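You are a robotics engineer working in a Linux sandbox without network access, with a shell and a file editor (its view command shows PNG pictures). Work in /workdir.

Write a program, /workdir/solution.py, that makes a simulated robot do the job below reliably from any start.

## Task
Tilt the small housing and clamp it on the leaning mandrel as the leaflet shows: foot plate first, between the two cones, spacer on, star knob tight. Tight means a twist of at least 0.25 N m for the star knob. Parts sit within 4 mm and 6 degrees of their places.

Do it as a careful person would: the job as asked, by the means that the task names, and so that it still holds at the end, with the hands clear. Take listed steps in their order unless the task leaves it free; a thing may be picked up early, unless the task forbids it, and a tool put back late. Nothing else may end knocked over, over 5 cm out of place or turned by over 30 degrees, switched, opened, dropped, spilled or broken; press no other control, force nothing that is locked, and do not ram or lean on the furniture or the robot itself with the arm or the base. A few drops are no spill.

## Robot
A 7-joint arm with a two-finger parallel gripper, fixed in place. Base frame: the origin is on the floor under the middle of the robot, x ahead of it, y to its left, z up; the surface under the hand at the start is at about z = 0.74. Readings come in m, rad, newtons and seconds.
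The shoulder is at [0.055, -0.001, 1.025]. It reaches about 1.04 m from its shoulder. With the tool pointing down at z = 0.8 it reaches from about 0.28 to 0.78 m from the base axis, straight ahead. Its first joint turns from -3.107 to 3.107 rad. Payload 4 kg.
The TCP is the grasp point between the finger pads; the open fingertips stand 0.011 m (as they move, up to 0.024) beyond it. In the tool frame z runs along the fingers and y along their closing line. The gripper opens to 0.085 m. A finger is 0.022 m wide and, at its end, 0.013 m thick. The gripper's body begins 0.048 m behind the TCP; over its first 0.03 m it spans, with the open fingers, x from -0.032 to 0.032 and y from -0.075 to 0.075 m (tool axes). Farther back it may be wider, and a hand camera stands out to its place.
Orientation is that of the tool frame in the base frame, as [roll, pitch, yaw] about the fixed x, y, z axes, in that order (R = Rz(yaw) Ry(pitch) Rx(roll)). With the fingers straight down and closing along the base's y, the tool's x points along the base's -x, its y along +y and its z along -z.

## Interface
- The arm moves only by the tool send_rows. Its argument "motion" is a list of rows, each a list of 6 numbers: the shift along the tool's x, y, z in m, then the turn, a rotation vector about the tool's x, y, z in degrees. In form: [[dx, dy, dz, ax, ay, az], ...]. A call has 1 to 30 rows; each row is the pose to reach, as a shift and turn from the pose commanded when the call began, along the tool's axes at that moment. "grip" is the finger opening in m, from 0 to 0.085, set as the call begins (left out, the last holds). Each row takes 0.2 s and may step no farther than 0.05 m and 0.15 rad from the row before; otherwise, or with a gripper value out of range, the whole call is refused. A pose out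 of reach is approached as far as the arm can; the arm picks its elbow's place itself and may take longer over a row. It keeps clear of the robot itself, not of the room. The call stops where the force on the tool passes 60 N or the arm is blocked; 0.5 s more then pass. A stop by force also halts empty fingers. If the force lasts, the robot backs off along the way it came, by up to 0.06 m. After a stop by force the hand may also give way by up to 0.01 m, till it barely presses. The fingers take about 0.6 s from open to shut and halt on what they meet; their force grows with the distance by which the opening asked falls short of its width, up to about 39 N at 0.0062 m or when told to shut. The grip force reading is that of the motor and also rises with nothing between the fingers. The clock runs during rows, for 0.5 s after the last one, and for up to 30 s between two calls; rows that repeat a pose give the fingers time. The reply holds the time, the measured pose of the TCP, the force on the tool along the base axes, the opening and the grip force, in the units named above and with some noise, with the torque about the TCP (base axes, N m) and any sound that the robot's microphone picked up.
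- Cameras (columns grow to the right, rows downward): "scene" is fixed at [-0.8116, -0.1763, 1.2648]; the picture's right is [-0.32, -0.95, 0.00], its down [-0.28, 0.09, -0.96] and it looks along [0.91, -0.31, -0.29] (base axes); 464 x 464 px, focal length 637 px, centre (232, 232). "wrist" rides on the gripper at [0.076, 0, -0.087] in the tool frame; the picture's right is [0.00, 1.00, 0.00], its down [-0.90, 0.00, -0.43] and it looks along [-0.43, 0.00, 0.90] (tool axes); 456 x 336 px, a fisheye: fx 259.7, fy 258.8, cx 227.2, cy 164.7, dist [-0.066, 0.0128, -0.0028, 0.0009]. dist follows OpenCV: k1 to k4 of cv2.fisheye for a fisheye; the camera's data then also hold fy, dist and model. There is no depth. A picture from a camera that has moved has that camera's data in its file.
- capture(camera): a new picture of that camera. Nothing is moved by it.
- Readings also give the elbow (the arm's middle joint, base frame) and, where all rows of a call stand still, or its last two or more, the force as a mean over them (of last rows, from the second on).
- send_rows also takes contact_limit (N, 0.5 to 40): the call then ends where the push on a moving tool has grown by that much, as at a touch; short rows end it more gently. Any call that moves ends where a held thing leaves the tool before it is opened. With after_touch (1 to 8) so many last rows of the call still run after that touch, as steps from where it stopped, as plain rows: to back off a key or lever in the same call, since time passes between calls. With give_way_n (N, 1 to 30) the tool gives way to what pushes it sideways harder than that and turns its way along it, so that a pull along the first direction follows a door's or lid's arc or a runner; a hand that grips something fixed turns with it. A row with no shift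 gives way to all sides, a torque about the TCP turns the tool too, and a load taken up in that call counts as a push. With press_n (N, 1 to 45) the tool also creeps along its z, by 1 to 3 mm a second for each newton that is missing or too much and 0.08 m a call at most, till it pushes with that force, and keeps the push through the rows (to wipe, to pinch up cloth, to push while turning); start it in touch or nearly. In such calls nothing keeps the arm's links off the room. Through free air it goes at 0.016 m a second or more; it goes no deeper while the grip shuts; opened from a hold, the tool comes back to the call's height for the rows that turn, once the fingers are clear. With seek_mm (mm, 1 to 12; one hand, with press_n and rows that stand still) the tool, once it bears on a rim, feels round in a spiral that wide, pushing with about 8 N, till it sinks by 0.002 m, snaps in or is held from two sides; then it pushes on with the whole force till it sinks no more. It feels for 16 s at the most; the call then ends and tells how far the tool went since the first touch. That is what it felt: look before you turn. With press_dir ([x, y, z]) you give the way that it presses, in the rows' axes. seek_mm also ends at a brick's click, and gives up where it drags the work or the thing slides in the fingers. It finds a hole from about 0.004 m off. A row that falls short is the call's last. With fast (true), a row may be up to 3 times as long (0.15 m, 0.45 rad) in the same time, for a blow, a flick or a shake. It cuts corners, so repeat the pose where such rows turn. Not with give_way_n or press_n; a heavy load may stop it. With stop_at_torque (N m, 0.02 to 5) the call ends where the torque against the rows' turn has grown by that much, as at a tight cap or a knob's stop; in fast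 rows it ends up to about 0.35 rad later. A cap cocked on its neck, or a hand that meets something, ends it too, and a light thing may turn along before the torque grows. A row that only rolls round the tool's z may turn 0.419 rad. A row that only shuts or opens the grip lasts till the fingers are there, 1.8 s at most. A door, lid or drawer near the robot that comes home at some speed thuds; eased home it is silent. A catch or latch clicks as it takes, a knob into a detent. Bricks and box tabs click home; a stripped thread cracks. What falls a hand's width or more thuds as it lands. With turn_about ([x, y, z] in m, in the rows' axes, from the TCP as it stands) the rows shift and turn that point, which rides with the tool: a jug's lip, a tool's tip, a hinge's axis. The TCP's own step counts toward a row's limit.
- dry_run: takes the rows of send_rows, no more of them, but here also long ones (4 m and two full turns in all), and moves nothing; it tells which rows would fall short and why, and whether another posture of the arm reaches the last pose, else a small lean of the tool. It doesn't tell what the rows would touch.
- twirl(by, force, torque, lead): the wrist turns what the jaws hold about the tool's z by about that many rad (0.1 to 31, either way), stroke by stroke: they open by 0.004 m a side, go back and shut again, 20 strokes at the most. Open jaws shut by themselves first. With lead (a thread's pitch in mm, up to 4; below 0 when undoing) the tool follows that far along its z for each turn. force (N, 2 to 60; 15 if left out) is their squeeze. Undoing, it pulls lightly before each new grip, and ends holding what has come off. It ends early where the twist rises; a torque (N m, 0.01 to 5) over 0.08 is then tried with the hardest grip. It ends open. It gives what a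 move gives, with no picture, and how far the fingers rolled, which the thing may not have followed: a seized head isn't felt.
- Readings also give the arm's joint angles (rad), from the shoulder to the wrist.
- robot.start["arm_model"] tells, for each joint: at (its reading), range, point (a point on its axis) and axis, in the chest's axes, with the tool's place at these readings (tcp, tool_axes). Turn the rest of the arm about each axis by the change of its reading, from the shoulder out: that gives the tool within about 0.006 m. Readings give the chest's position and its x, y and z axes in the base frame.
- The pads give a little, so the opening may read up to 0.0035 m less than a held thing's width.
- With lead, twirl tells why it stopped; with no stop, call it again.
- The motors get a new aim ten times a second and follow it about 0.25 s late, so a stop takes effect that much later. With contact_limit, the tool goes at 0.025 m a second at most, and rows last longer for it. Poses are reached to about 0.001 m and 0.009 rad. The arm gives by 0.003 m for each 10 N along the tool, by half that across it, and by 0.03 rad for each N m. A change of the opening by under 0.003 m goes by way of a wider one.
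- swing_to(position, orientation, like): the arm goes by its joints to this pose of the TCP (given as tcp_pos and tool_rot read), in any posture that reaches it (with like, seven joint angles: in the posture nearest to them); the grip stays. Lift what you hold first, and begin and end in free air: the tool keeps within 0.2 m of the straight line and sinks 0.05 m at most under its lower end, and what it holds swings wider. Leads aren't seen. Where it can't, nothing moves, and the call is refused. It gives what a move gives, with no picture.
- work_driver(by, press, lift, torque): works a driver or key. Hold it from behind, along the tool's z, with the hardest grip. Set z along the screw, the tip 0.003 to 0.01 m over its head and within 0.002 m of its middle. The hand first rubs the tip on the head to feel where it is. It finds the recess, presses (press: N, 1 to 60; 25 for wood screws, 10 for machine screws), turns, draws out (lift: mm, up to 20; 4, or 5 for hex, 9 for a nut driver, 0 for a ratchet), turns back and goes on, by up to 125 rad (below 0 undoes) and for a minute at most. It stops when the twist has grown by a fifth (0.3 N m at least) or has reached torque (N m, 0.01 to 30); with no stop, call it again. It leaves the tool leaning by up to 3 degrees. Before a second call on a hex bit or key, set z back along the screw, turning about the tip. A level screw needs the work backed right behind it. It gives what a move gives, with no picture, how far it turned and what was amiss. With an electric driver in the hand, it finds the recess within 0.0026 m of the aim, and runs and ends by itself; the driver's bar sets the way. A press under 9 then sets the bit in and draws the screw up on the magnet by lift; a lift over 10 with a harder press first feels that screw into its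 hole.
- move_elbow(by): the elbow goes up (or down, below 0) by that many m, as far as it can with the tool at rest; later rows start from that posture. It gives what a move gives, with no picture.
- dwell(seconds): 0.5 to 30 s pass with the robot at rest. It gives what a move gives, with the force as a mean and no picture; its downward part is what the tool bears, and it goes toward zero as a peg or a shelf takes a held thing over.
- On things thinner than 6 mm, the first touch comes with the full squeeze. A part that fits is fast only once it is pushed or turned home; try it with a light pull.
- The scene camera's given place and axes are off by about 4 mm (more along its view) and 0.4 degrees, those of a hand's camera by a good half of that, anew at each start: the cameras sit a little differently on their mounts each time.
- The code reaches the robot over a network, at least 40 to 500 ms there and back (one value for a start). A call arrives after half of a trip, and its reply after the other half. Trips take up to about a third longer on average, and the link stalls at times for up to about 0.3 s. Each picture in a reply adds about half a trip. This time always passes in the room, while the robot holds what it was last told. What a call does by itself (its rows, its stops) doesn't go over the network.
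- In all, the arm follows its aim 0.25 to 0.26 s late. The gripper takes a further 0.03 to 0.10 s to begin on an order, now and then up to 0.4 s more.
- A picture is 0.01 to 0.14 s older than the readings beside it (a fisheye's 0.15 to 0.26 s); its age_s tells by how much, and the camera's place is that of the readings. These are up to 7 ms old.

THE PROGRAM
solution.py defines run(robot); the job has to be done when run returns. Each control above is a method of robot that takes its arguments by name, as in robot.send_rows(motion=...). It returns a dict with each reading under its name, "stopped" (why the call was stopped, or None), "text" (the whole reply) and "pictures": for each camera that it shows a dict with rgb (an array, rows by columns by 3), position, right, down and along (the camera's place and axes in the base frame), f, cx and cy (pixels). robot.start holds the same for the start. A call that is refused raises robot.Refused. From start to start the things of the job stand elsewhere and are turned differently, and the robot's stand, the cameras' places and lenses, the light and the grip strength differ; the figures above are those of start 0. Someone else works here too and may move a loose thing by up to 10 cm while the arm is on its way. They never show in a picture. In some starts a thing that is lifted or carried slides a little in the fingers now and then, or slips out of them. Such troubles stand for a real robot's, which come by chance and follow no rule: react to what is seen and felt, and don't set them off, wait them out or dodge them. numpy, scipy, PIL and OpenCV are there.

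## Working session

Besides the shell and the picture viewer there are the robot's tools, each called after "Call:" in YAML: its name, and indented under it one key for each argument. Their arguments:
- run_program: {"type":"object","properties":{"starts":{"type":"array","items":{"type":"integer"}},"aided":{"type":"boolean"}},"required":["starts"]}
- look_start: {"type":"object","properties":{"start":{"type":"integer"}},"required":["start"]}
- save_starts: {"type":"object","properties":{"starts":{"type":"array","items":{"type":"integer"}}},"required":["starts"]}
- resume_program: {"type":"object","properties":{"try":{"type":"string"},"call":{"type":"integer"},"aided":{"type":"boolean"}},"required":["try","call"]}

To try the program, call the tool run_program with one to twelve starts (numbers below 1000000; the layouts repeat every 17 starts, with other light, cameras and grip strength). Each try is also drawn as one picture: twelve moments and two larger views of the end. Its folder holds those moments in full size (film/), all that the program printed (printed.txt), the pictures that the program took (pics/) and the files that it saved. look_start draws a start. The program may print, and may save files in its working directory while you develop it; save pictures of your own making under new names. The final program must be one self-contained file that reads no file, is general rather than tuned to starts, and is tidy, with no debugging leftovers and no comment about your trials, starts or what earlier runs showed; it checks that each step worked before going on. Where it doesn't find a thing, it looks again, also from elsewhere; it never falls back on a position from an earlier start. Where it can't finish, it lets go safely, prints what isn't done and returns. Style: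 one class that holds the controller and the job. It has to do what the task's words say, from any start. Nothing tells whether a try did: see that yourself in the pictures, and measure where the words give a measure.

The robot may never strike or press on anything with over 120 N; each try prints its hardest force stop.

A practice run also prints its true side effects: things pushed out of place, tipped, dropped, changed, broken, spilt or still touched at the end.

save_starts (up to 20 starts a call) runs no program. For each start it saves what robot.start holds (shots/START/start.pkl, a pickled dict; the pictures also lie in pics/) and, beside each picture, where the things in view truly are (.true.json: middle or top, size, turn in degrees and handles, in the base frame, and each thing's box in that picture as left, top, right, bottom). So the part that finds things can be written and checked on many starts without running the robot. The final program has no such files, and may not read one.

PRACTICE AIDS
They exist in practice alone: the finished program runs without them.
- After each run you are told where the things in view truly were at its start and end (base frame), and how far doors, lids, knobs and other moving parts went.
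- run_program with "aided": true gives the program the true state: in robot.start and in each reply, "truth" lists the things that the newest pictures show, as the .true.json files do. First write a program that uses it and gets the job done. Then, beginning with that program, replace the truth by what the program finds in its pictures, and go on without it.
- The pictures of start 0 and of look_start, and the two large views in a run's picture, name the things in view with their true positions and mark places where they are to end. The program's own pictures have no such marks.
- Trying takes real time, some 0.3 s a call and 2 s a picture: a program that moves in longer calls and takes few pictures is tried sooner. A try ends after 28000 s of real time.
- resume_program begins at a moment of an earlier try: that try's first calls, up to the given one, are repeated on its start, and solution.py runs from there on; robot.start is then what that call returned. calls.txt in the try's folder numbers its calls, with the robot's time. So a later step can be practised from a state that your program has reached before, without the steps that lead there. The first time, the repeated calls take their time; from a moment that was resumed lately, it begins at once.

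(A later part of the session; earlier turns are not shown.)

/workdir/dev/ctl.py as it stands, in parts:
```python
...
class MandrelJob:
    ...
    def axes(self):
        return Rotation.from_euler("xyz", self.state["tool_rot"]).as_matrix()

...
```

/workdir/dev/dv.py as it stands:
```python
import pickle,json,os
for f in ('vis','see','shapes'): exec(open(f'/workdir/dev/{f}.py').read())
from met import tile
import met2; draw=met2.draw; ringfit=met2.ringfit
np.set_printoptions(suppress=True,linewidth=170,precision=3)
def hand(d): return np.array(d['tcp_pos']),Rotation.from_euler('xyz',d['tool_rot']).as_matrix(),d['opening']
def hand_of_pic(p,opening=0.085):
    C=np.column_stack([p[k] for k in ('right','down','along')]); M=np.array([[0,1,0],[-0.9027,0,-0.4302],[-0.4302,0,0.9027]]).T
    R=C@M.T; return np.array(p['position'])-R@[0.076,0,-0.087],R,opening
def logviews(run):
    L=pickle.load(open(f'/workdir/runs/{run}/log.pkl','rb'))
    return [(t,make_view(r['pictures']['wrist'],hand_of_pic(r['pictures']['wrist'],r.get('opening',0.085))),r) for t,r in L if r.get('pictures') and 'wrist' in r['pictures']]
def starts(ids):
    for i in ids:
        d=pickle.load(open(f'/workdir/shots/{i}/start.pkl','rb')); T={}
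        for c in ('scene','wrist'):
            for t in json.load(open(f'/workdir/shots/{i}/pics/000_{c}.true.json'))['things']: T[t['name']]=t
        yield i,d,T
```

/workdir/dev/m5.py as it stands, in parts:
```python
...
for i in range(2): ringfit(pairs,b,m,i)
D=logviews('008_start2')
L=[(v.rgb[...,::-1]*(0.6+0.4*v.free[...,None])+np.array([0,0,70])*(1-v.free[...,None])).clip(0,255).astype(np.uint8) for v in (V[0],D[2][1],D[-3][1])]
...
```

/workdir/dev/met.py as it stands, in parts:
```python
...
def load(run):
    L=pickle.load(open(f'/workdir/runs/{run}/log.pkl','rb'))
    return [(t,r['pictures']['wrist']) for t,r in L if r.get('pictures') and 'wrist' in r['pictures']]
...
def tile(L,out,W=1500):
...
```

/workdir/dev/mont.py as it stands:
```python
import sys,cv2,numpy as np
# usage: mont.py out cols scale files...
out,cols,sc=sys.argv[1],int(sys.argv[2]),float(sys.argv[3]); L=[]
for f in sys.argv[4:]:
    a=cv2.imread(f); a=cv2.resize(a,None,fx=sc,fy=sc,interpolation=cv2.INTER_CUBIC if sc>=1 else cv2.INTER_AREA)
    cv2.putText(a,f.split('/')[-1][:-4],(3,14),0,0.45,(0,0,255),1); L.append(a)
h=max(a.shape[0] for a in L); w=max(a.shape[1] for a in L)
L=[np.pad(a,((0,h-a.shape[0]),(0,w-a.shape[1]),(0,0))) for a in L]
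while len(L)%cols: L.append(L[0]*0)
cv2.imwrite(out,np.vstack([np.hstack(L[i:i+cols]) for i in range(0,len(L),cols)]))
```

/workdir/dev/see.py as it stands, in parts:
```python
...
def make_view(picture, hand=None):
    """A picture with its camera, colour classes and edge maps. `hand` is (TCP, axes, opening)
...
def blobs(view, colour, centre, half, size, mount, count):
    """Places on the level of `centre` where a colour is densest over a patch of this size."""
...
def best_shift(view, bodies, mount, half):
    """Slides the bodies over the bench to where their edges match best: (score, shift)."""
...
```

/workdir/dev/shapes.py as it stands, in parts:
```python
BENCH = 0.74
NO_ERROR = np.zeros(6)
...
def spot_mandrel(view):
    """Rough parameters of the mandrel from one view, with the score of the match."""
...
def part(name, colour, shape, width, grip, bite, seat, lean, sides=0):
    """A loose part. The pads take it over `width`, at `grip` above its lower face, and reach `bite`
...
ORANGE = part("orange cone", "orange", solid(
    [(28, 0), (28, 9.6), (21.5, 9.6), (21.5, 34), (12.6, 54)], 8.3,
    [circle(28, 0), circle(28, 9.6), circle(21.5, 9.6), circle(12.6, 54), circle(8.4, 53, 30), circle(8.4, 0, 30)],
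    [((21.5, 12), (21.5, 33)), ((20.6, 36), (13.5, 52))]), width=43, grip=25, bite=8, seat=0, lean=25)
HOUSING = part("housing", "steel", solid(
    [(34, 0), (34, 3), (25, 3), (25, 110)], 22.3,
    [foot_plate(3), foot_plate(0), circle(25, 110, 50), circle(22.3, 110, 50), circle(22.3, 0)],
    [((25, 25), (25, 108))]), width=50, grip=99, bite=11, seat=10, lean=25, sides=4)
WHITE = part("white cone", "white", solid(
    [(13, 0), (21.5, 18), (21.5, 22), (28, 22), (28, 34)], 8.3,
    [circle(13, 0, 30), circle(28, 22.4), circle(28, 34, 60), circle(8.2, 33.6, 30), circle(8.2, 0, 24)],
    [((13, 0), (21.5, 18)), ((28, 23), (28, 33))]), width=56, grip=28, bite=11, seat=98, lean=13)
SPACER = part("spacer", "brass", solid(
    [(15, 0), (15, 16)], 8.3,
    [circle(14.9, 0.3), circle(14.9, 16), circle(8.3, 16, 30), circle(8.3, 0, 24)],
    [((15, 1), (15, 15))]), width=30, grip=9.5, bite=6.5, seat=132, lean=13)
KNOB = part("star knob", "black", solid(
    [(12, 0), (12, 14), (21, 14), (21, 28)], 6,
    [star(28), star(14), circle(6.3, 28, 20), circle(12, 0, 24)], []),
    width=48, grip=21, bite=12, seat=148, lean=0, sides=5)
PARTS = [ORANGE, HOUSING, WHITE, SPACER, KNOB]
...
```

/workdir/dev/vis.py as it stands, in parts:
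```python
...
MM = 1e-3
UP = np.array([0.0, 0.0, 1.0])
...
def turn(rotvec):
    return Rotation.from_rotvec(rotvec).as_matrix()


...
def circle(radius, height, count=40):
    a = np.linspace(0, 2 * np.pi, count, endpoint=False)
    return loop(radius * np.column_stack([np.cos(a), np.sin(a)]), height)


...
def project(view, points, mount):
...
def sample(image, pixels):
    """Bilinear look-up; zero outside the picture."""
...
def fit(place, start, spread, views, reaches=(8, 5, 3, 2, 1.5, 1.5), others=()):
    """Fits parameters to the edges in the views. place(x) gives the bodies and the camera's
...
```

View /workdir/dev/a.png

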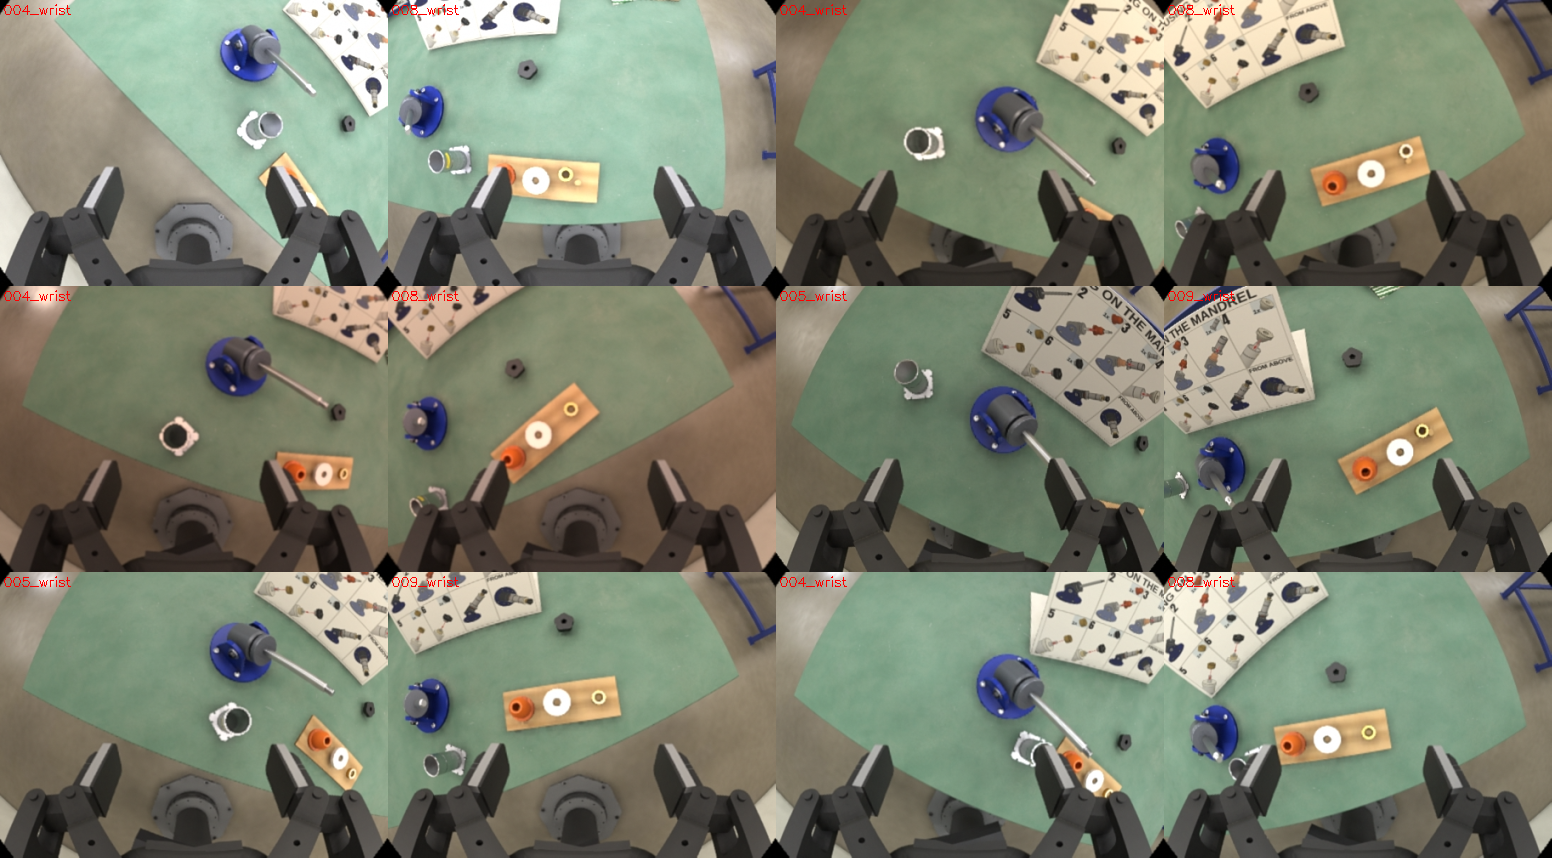

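```bash
cd /workdir/dev; cat > t1.py <<'E'
from dv import *
for i,d,T in starts(range(17)):
    s,x=spot_mandrel(make_view(d['pictures']['scene']))
    R=turn(-UP*x[3])
    pol=lambda p:'%4d/%.2f'%(np.degrees(np.arctan2(p[1],p[0])),np.hypot(*p[:2]))
    print(i,'M',pol(x),'h%4d'%np.degrees(x[3]),'|',' '.join(n.split()[0][:2]+pol(T[n]['centre']) for n in ('orange cone','small housing','white cone','brass spacer','star knob') if n in T),'| tcp',pol(d['tcp_pos']),d['tcp_pos'][2],d['joint angles'])
    print('     rel',' '.join(n.split()[0][:2]+str((R@(np.array(T[n]['centre'])-x[:3]))[:2].round(2)) for n in T))
E
python3 t1.py
```

```text
0 M  -56/0.74 h 152 | or -70/0.50 sm -59/0.59 wh -79/0.47 br -87/0.47 st -81/0.72 | tcp  -74/0.43 1.0964 [-1.408, 0.244, 0.035, 1.41, -0.009, 1.487, -1.698]
     rel or[ 0.28 -0.02] sm[ 0.15 -0.05] wh[0.35 0.01] br[0.4  0.05] st[0.21 0.22] pe[0.36 0.01]
1 M   56/0.67 h 288 | or  29/0.60 sm  48/0.51 wh  21/0.59 br  13/0.60 st  31/0.75 | tcp   19/0.46 1.0697 [-0.284, 0.358, -0.949, 1.501, 0.291, 1.433, 2.466]
     rel or[0.3  0.06] sm[ 0.15 -0.09] wh[0.38 0.07] br[0.47 0.07] st[0.24 0.2 ] pe[0.38 0.07]
2 M   54/0.56 h 288 | or  39/0.39 sm  73/0.64 wh  28/0.42 br  18/0.46 st  20/0.59 | tcp   55/0.49 1.0605 [1.096, 0.353, 0.042, 1.379, -0.014, 1.41, 2.087]
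     rel or[ 0.19 -0.09] sm[-0.19 -0.09] wh[ 0.26 -0.04] br[0.33 0.01] st[0.31 0.14] pe[ 0.26 -0.04]
3 M   45/0.62 h 288 | or  22/0.60 sm  43/0.51 wh  15/0.61 br   7/0.64 st  17/0.79 | tcp   66/0.38 1.0958 [1.306, 0.106, -0.012, 1.585, 0.002, 1.45, 1.824]
     rel or[0.24 0.04] sm[ 0.07 -0.09] wh[0.32 0.06] br[0.4  0.08] st[0.3  0.23]
4 M   54/0.57 h 288 | or  26/0.46 sm  75/0.55 wh  16/0.48 br   8/0.53 st  29/0.67 | tcp   67/0.38 1.1377 [1.318, 0.105, -0.021, 1.456, 0.002, 1.583, 1.805]
     rel or[ 0.27 -0.  ] sm[-0.13 -0.16] wh[0.35 0.03] br[0.43 0.08] st[0.21 0.2 ]
5 M   48/0.66 h 280 | or  33/0.52 sm  58/0.54 wh  25/0.55 br  18/0.60 st  18/0.70 | tcp   54/0.38 1.1138 [1.077, 0.075, -0.014, 1.566, 0.002, 1.501, 2.051]
     rel or[ 0.2  -0.03] sm[ 0.   -0.16] wh[0.26 0.02] br[0.33 0.08] st[0.31 0.18]
6 M   53/0.67 h 288 | or  36/0.50 sm  67/0.53 wh  28/0.54 br  20/0.59 st  31/0.70 | tcp   68/0.38 1.1135 [1.333, 0.106, -0.012, 1.531, 0.002, 1.503, 1.794]
     rel or[ 0.23 -0.07] sm[-0.02 -0.21] wh[ 0.29 -0.02] br[0.36 0.04] st[0.23 0.13]
7 M   62/0.66 h 288 | or  44/0.46 sm  77/0.63 wh  34/0.46 br  23/0.47 st  31/0.57 | tcp    8/0.46 1.126 [-0.609, 0.422, -1.222, 1.346, 0.396, 1.637, 2.587]
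     rel or[ 0.26 -0.06] sm[-0.08 -0.14] wh[ 0.33 -0.03] br[0.41 0.  ] st[0.32 0.09] pe[ 0.34 -0.03]
8 M   54/0.63 h 288 | or  34/0.53 sm  75/0.70 wh  25/0.53 br  18/0.56 st  24/0.76 | tcp    9/0.43 1.144 [2.304, -0.515, 1.459, 1.422, 0.52, 1.754, 2.384]
     rel or[0.23 0.01] sm[-0.22 -0.13] wh[0.31 0.03] br[0.37 0.06] st[0.29 0.25] pe[0.31 0.03]
9 M   54/0.63 h 288 | or  28/0.54 sm  58/0.47 wh  20/0.56 br  14/0.58 st  33/0.70 | tcp   67/0.46 1.0677 [1.304, 0.312, 0.007, 1.41, -0.002, 1.417, 1.845]
     rel or[0.27 0.02] sm[ 0.07 -0.15] wh[0.35 0.05] br[0.41 0.07] st[0.19 0.17]
10 M   14/0.53 h 239 | or -21/0.46 sm  36/0.66 wh -29/0.50 br -34/0.56 st -18/0.71 | tcp  -42/0.38 1.1629 [-0.833, 0.049, 0.042, 1.436, -0.002, 1.656, -2.269]
     rel or[0.31 0.08] sm[-0.24 -0.12] wh[0.37 0.13] br[0.41 0.18] st[0.23 0.32] pe[0.37 0.13]
11 M    8/0.68 h 239 | or -12/0.57 sm  11/0.54 wh -20/0.57 br -29/0.58 st -22/0.76 | tcp   -5/0.43 1.0749 [-2.316, -0.668, -1.37, 1.581, -0.658, 1.686, -2.229]
     rel or[0.25 0.02] sm[ 0.07 -0.13] wh[0.33 0.04] br[0.42 0.06] st[0.32 0.23] pe[0.33 0.04]
12 M   59/0.58 h 288 | or  41/0.50 sm  54/0.49 wh  32/0.49 br  22/0.50 st  29/0.64 | tcp   58/0.44 1.1094 [1.164, 0.239, 0.031, 1.377, -0.007, 1.525, 2.007]
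     rel or[0.19 0.02] sm[ 0.1  -0.04] wh[0.27 0.04] br[0.35 0.07] st[0.26 0.19] pe[0.27 0.04]
13 M   56/0.67 h 288 | or  44/0.49 sm  63/0.58 wh  35/0.49 br  25/0.51 st  35/0.70 | tcp   10/0.46 1.0903 [-0.583, 0.469, -1.251, 1.435, 0.443, 1.552, 2.501]
     rel or[ 0.2  -0.09] sm[ 0.   -0.12] wh[ 0.28 -0.06] br[ 0.36 -0.02] st[0.21 0.14] pe[ 0.28 -0.06]
14 M   51/0.66 h 288 | or  27/0.62 sm  69/0.56 wh  20/0.64 br  13/0.68 st  29/0.75 | tcp   69/0.38 1.1177 [1.351, 0.108, -0.014, 1.515, 0.002, 1.518, 1.777]
     rel or[0.26 0.06] sm[-0.08 -0.2 ] wh[0.34 0.09] br[0.42 0.12] st[0.21 0.18]
15 M   54/0.56 h 288 | or  24/0.48 sm  62/0.46 wh  16/0.51 br   8/0.56 st  30/0.75 | tcp    0/0.46 1.0795 [0.962, 0.614, 1.681, 1.534, -0.614, 1.663, -2.464]
     rel or[0.27 0.03] sm[ 0.   -0.12] wh[0.35 0.06] br[0.42 0.1 ] st[0.17 0.28] pe[0.35 0.07]
16 M   46/0.68 h 288 | or  18/0.57 sm  64/0.59 wh  12/0.62 br   6/0.68 st  19/0.71 | tcp   59/0.46 1.061 [1.154, 0.297, -0.002, 1.456, 0.0, 1.389, 1.986]
     rel or[ 0.32 -0.02] sm[-0.1  -0.19] wh[0.38 0.02] br[0.46 0.07] st[0.31 0.12]
```

```bash
cd /workdir; python3 dev/mont.py dev/b.png 6 0.56 $(for s in $(seq 0 16); do echo shots/$s/pics/000_scene.png; done)
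```

```text
(no output)
```

View /workdir/dev/b.png

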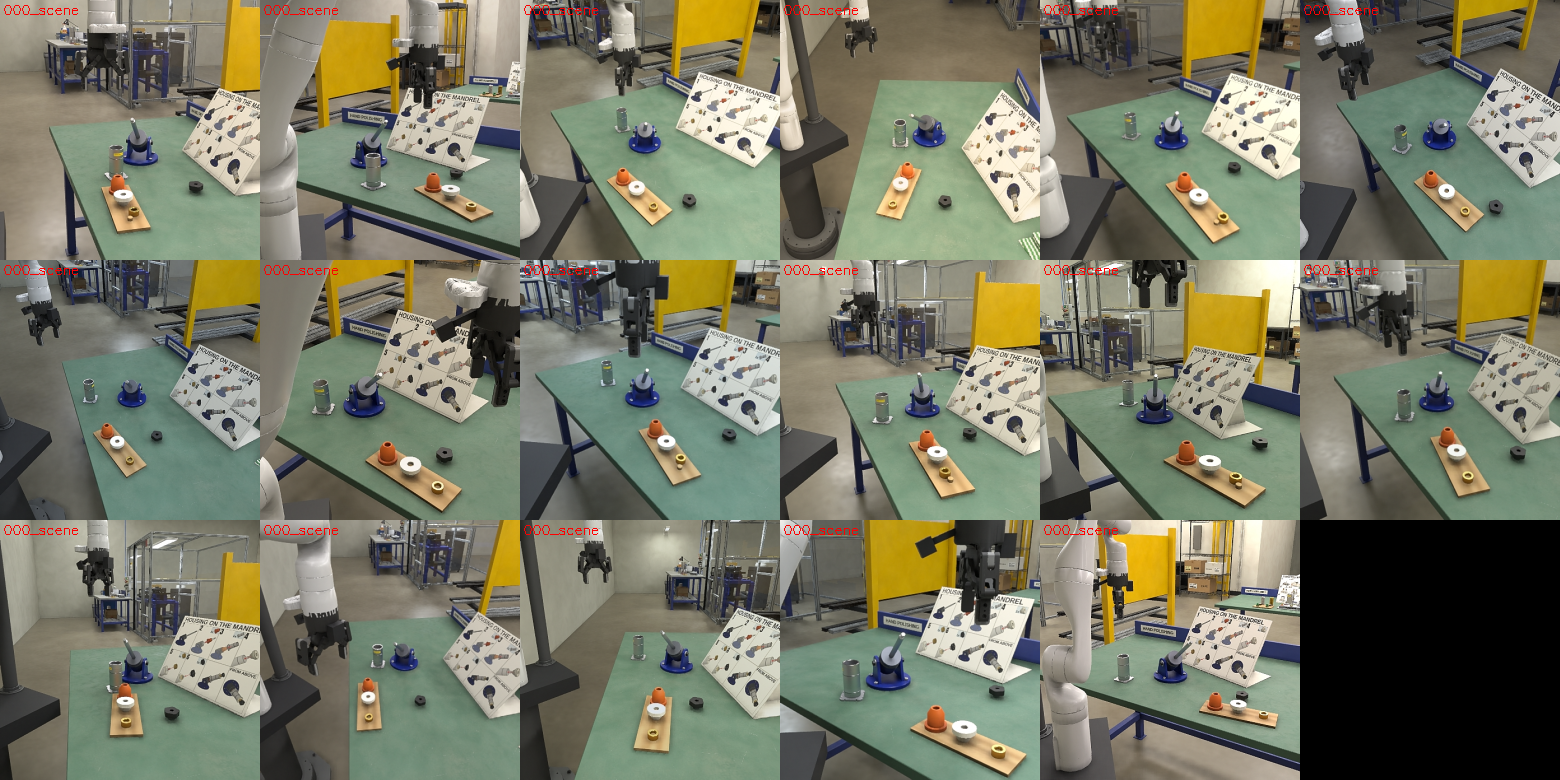

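```bash
cd /workdir/dev; cat > t2.py <<'E'
from dv import *
L=[]
for run in ('006_start2','007_start2','008_start2','009_start2'):
    for t,v,r in logviews(run):
        if t=='start': continue
        im=cv2.resize(v.rgb[:,:,::-1],None,fx=0.56,fy=0.56,interpolation=cv2.INTER_AREA); cv2.putText(im,run[:3]+t,(3,12),0,0.45,(0,0,255),1); L.append(im)
print(len(L)); tile(L[-36:],'a.png',1540)
L=[]
for s in (0,4,6,10,11,12):
    for t,v,r in logviews(f'011_start{s}')[3:]:
        im=cv2.resize(v.rgb[:,:,::-1],None,fx=0.44,fy=0.44,interpolation=cv2.INTER_AREA); cv2.putText(im,str(s)+t,(3,12),0,0.45,(0,0,255),1); L.append(im)
print(len(L)); tile(L,'b.png',1820)
E
python3 t2.py
```

```text
38
54
```

View /workdir/dev/a.png

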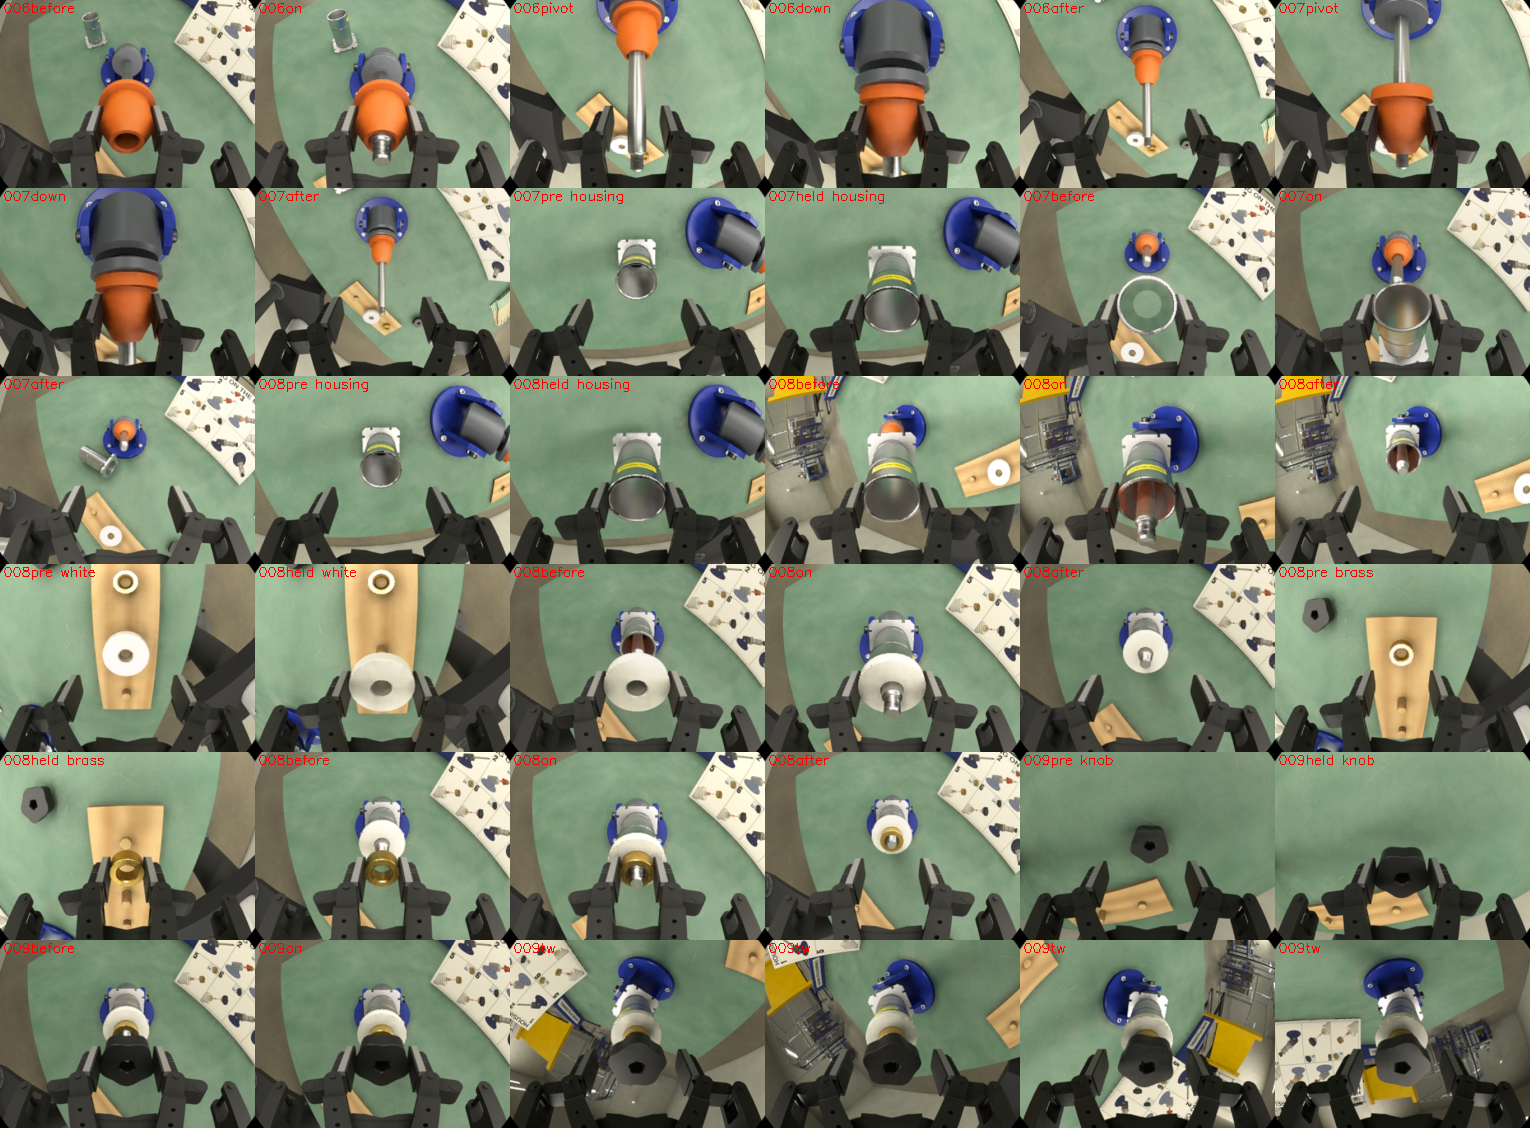

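View /workdir/dev/b.png

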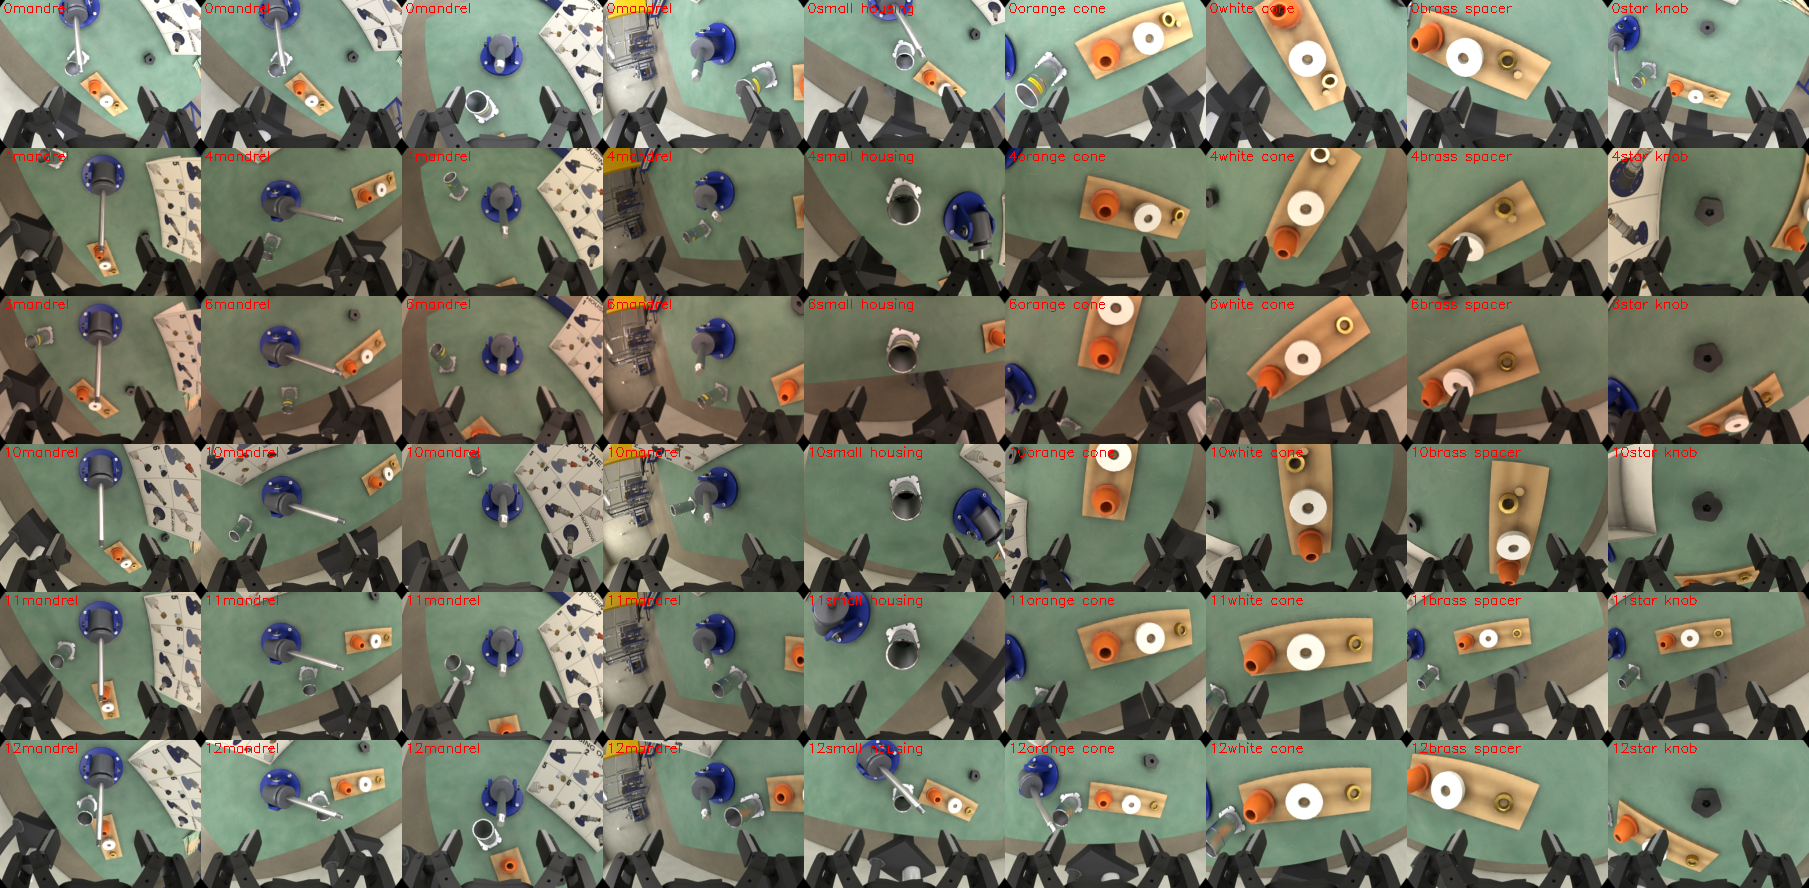

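```bash
cd /workdir/dev; cat > find.py <<'E'


def likeness(view, part, origin, axes, mount):
    """How well the colours inside and around a part's outline agree with its being there."""
    shape = part.shape
    rim = np.vstack([circle(r / MM, h / MM, 12)[0] for r, h in zip(shape.radii, shape.heights)])
    hull = cv2.convexHull(project(view, origin + rim @ axes.T, mount).astype(np.float32))[:, 0]
    corners = np.vstack([hull, (hull + np.roll(hull, 1, 0)) / 2])
    middle = (hull.min(axis=0) + hull.max(axis=0)) / 2
    shares = []
    for scales in ((0.3, 0.5, 0.65, 0.8), (1.25, 1.45)):
        pixels = middle + np.multiply.outer(scales, corners - middle)
        shares.append(sample(view.classes[part.colour], pixels).sum() / (sample(view.free, pixels).sum() + 3))
    return shares


def spot_part(view, part, centre, half, mount, others=()):
    """The best match for a standing part within `half` of a place on the bench, or None."""
    found = []
    for seed in blobs(view, part.colour, np.array([*centre[:2], BENCH + 0.7 * part.height]), half, 2 * part.radius, mount, 4):
        tries = []
        for yaw in np.arange(4 if part.sides else 1) * np.pi / 2 / max(part.sides, 1):
            x = np.array([*seed[:2], part.floor, yaw])
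            score, shift = best_shift(view, [(part.shape, x[:3], turn(UP * yaw))], mount, 0.008 + part.height / 3)
            tries.append((score, x + [*shift, 0]))
        result = fit(lambda x: ([(part.shape, x[:3], turn(UP * x[3]))], mount), max(tries, key=lambda t: t[0])[1],
                     [0.005, 0.005, 0.002, 0.2], [view], (3, 2, 1.5, 1.5), others)
        result.origin, result.axes = result.x[:3], turn(UP * result.x[3])
        result.like = likeness(view, part, result.origin, result.axes, mount)
        result.first = max(t[0] for t in tries)
        found.append(result)
    return found
E
cat > t3.py <<'E'
from dv import *
exec(open('find.py').read())
import time
N={'orange cone':ORANGE,'small housing':HOUSING,'white cone':WHITE,'brass spacer':SPACER,'star knob':KNOB}
for p in PARTS: p.floor=0.74 if p in (HOUSING,KNOB) else 0.749
out={n:[] for n in N}; t0=time.time()
for s in (0,4,6,10,11,12):
    V=logviews(f'011_start{s}'); T={}
    for t,v,r in V:
        for th in r.get('truth',[]): T[th['name']]=th
    for k,(t,v,r) in enumerate(V):
        for n,p in N.items():
            c=np.array(T[n]['centre']); px=project(v,c,NO_ERROR); vis=min(sample(v.free,project(v,c+circle(p.radius*1e3,0,8)[0],NO_ERROR)))>0.9
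            F=spot_part(v,p,np.zeros(3),0.95,NO_ERROR)
            for f in F: out[n].append((s,k,t,vis,np.linalg.norm(f.origin[:2]-c[:2]),f.support,f.count,f.first,*f.like,f.origin[2]))
            if vis and not any(np.linalg.norm(f.origin[:2]-c[:2])<0.012 for f in F): print('miss',s,k,t,n,px.round(),[round(np.linalg.norm(f.origin[:2]-c[:2]),3) for f in F])
print(time.time()-t0)
pickle.dump(out,open('t3.pkl','wb'))
import matplotlib; matplotlib.use('Agg'); import matplotlib.pyplot as P
fig,ax=P.subplots(2,5,figsize=(16,7))
for i,n in enumerate(N):
    A=np.array([o[3:] for o in out[n]],float); ok=A[:,1]<0.012
    for m,c in ((~ok,'r'),(ok&(A[:,0]>0),'g'),(ok&(A[:,0]==0),'b')):
        ax[0,i].plot(A[m,2],A[m,5]-A[m,6],c+'.'); ax[1,i].plot(A[m,4],A[m,5],c+'.')
    ax[0,i].set_title(n)
P.tight_layout(); P.savefig('a.png',dpi=90)
E
python3 t3.py
```

```text
miss 0 2 around small housing [ 71. 191.] [np.float64(0.379), np.float64(0.782), np.float64(0.376), np.float64(0.161)]
miss 6 4 mandrel small housing [200. 239.] [np.float64(0.524), np.float64(0.014), np.float64(0.228), np.float64(0.229)]
miss 6 5 mandrel small housing [ 91. 139.] [np.float64(0.506), np.float64(0.45), np.float64(0.227), np.float64(0.523)]
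miss 6 6 mandrel small housing [250. 230.] [np.float64(0.51), np.float64(0.205), np.float64(0.129), np.float64(0.04)]
miss 10 0 start small housing [442. 198.] [np.float64(0.369), np.float64(0.891), np.float64(0.245), np.float64(1.077)]
miss 10 0 start star knob [238. 246.] [np.float64(0.489), np.float64(0.71), np.float64(0.766), np.float64(0.618)]
miss 10 4 mandrel small housing [ 87. 193.] [np.float64(0.235), np.float64(0.311), np.float64(0.026), np.float64(0.591)]
miss 10 6 mandrel small housing [181. 144.] [np.float64(0.295), np.float64(0.263), np.float64(0.173), np.float64(0.237)]
miss 11 0 start small housing [320. 163.] [np.float64(0.264), np.float64(0.41), np.float64(0.357), np.float64(0.282)]
miss 11 1 around small housing [272. 175.] [np.float64(0.155), np.float64(0.255), np.float64(0.178), np.float64(0.18)]
miss 12 5 mandrel small housing [193. 214.] [np.float64(0.122), np.float64(0.619), np.float64(0.298), np.float64(0.331)]
59.72791361808777Traceback (most recent call last):
  File "/workdir/dev/t3.py", line 19, in <module>
    import matplotlib; matplotlib.use('Agg'); import matplotlib.pyplot as P
    ^^^^^^^^^^^^^^^^^
ModuleNotFoundError: No module named 'matplotlib'
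```

```bash
cd /workdir/dev; cat >> dv.py <<'E'
def scatter(sets,title='',W=300):
    im=np.full((W,W,3),255,np.uint8)
    for k in range(11): cv2.line(im,(k*W//10,0),(k*W//10,W),(225,)*3); cv2.line(im,(0,k*W//10),(W,k*W//10),(225,)*3)
    for xy,c in sets:
        for x,y in xy: cv2.circle(im,(int(x*(W-1)),int((1-y)*(W-1))),2,c,-1)
    cv2.putText(im,title,(3,12),0,0.45,(0,0,0),1); cv2.rectangle(im,(0,0),(W-1,W-1),(0,0,0)); return im
E
cat > t4.py <<'E'
from dv import *
out=pickle.load(open('t3.pkl','rb')); L=[[],[]]
for n in out:
    A=np.array([o[3:] for o in out[n]],float); ok=A[:,1]<0.012
    S=((~ok,(0,0,255)),(ok&(A[:,0]>0),(0,160,0)),(ok&(A[:,0]==0),(255,0,0)))
    L[0].append(scatter([(np.c_[A[m,2],A[m,5]-A[m,6]],c) for m,c in S],n+' support/like')); L[1].append(scatter([(np.c_[A[m,4],A[m,5]],c) for m,c in S],'first/inside'))
tile(L[0]+L[1],'a.png',1500)
L=[]
for s,k in ((0,2),(6,5),(11,1),(10,4)):
    t,v,r=logviews(f'011_start{s}')[k]
    L+= [v.rgb[:,:,::-1],(np.dstack([v.classes['steel'],v.classes['ground'],v.classes['white']])*255).astype(np.uint8),(np.dstack([v.classes['black'],v.classes['brass'],v.classes['orange']])*255).astype(np.uint8)]
tile(L,'b.png',1400)
E
python3 t4.py
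```

```text
(no output)
```

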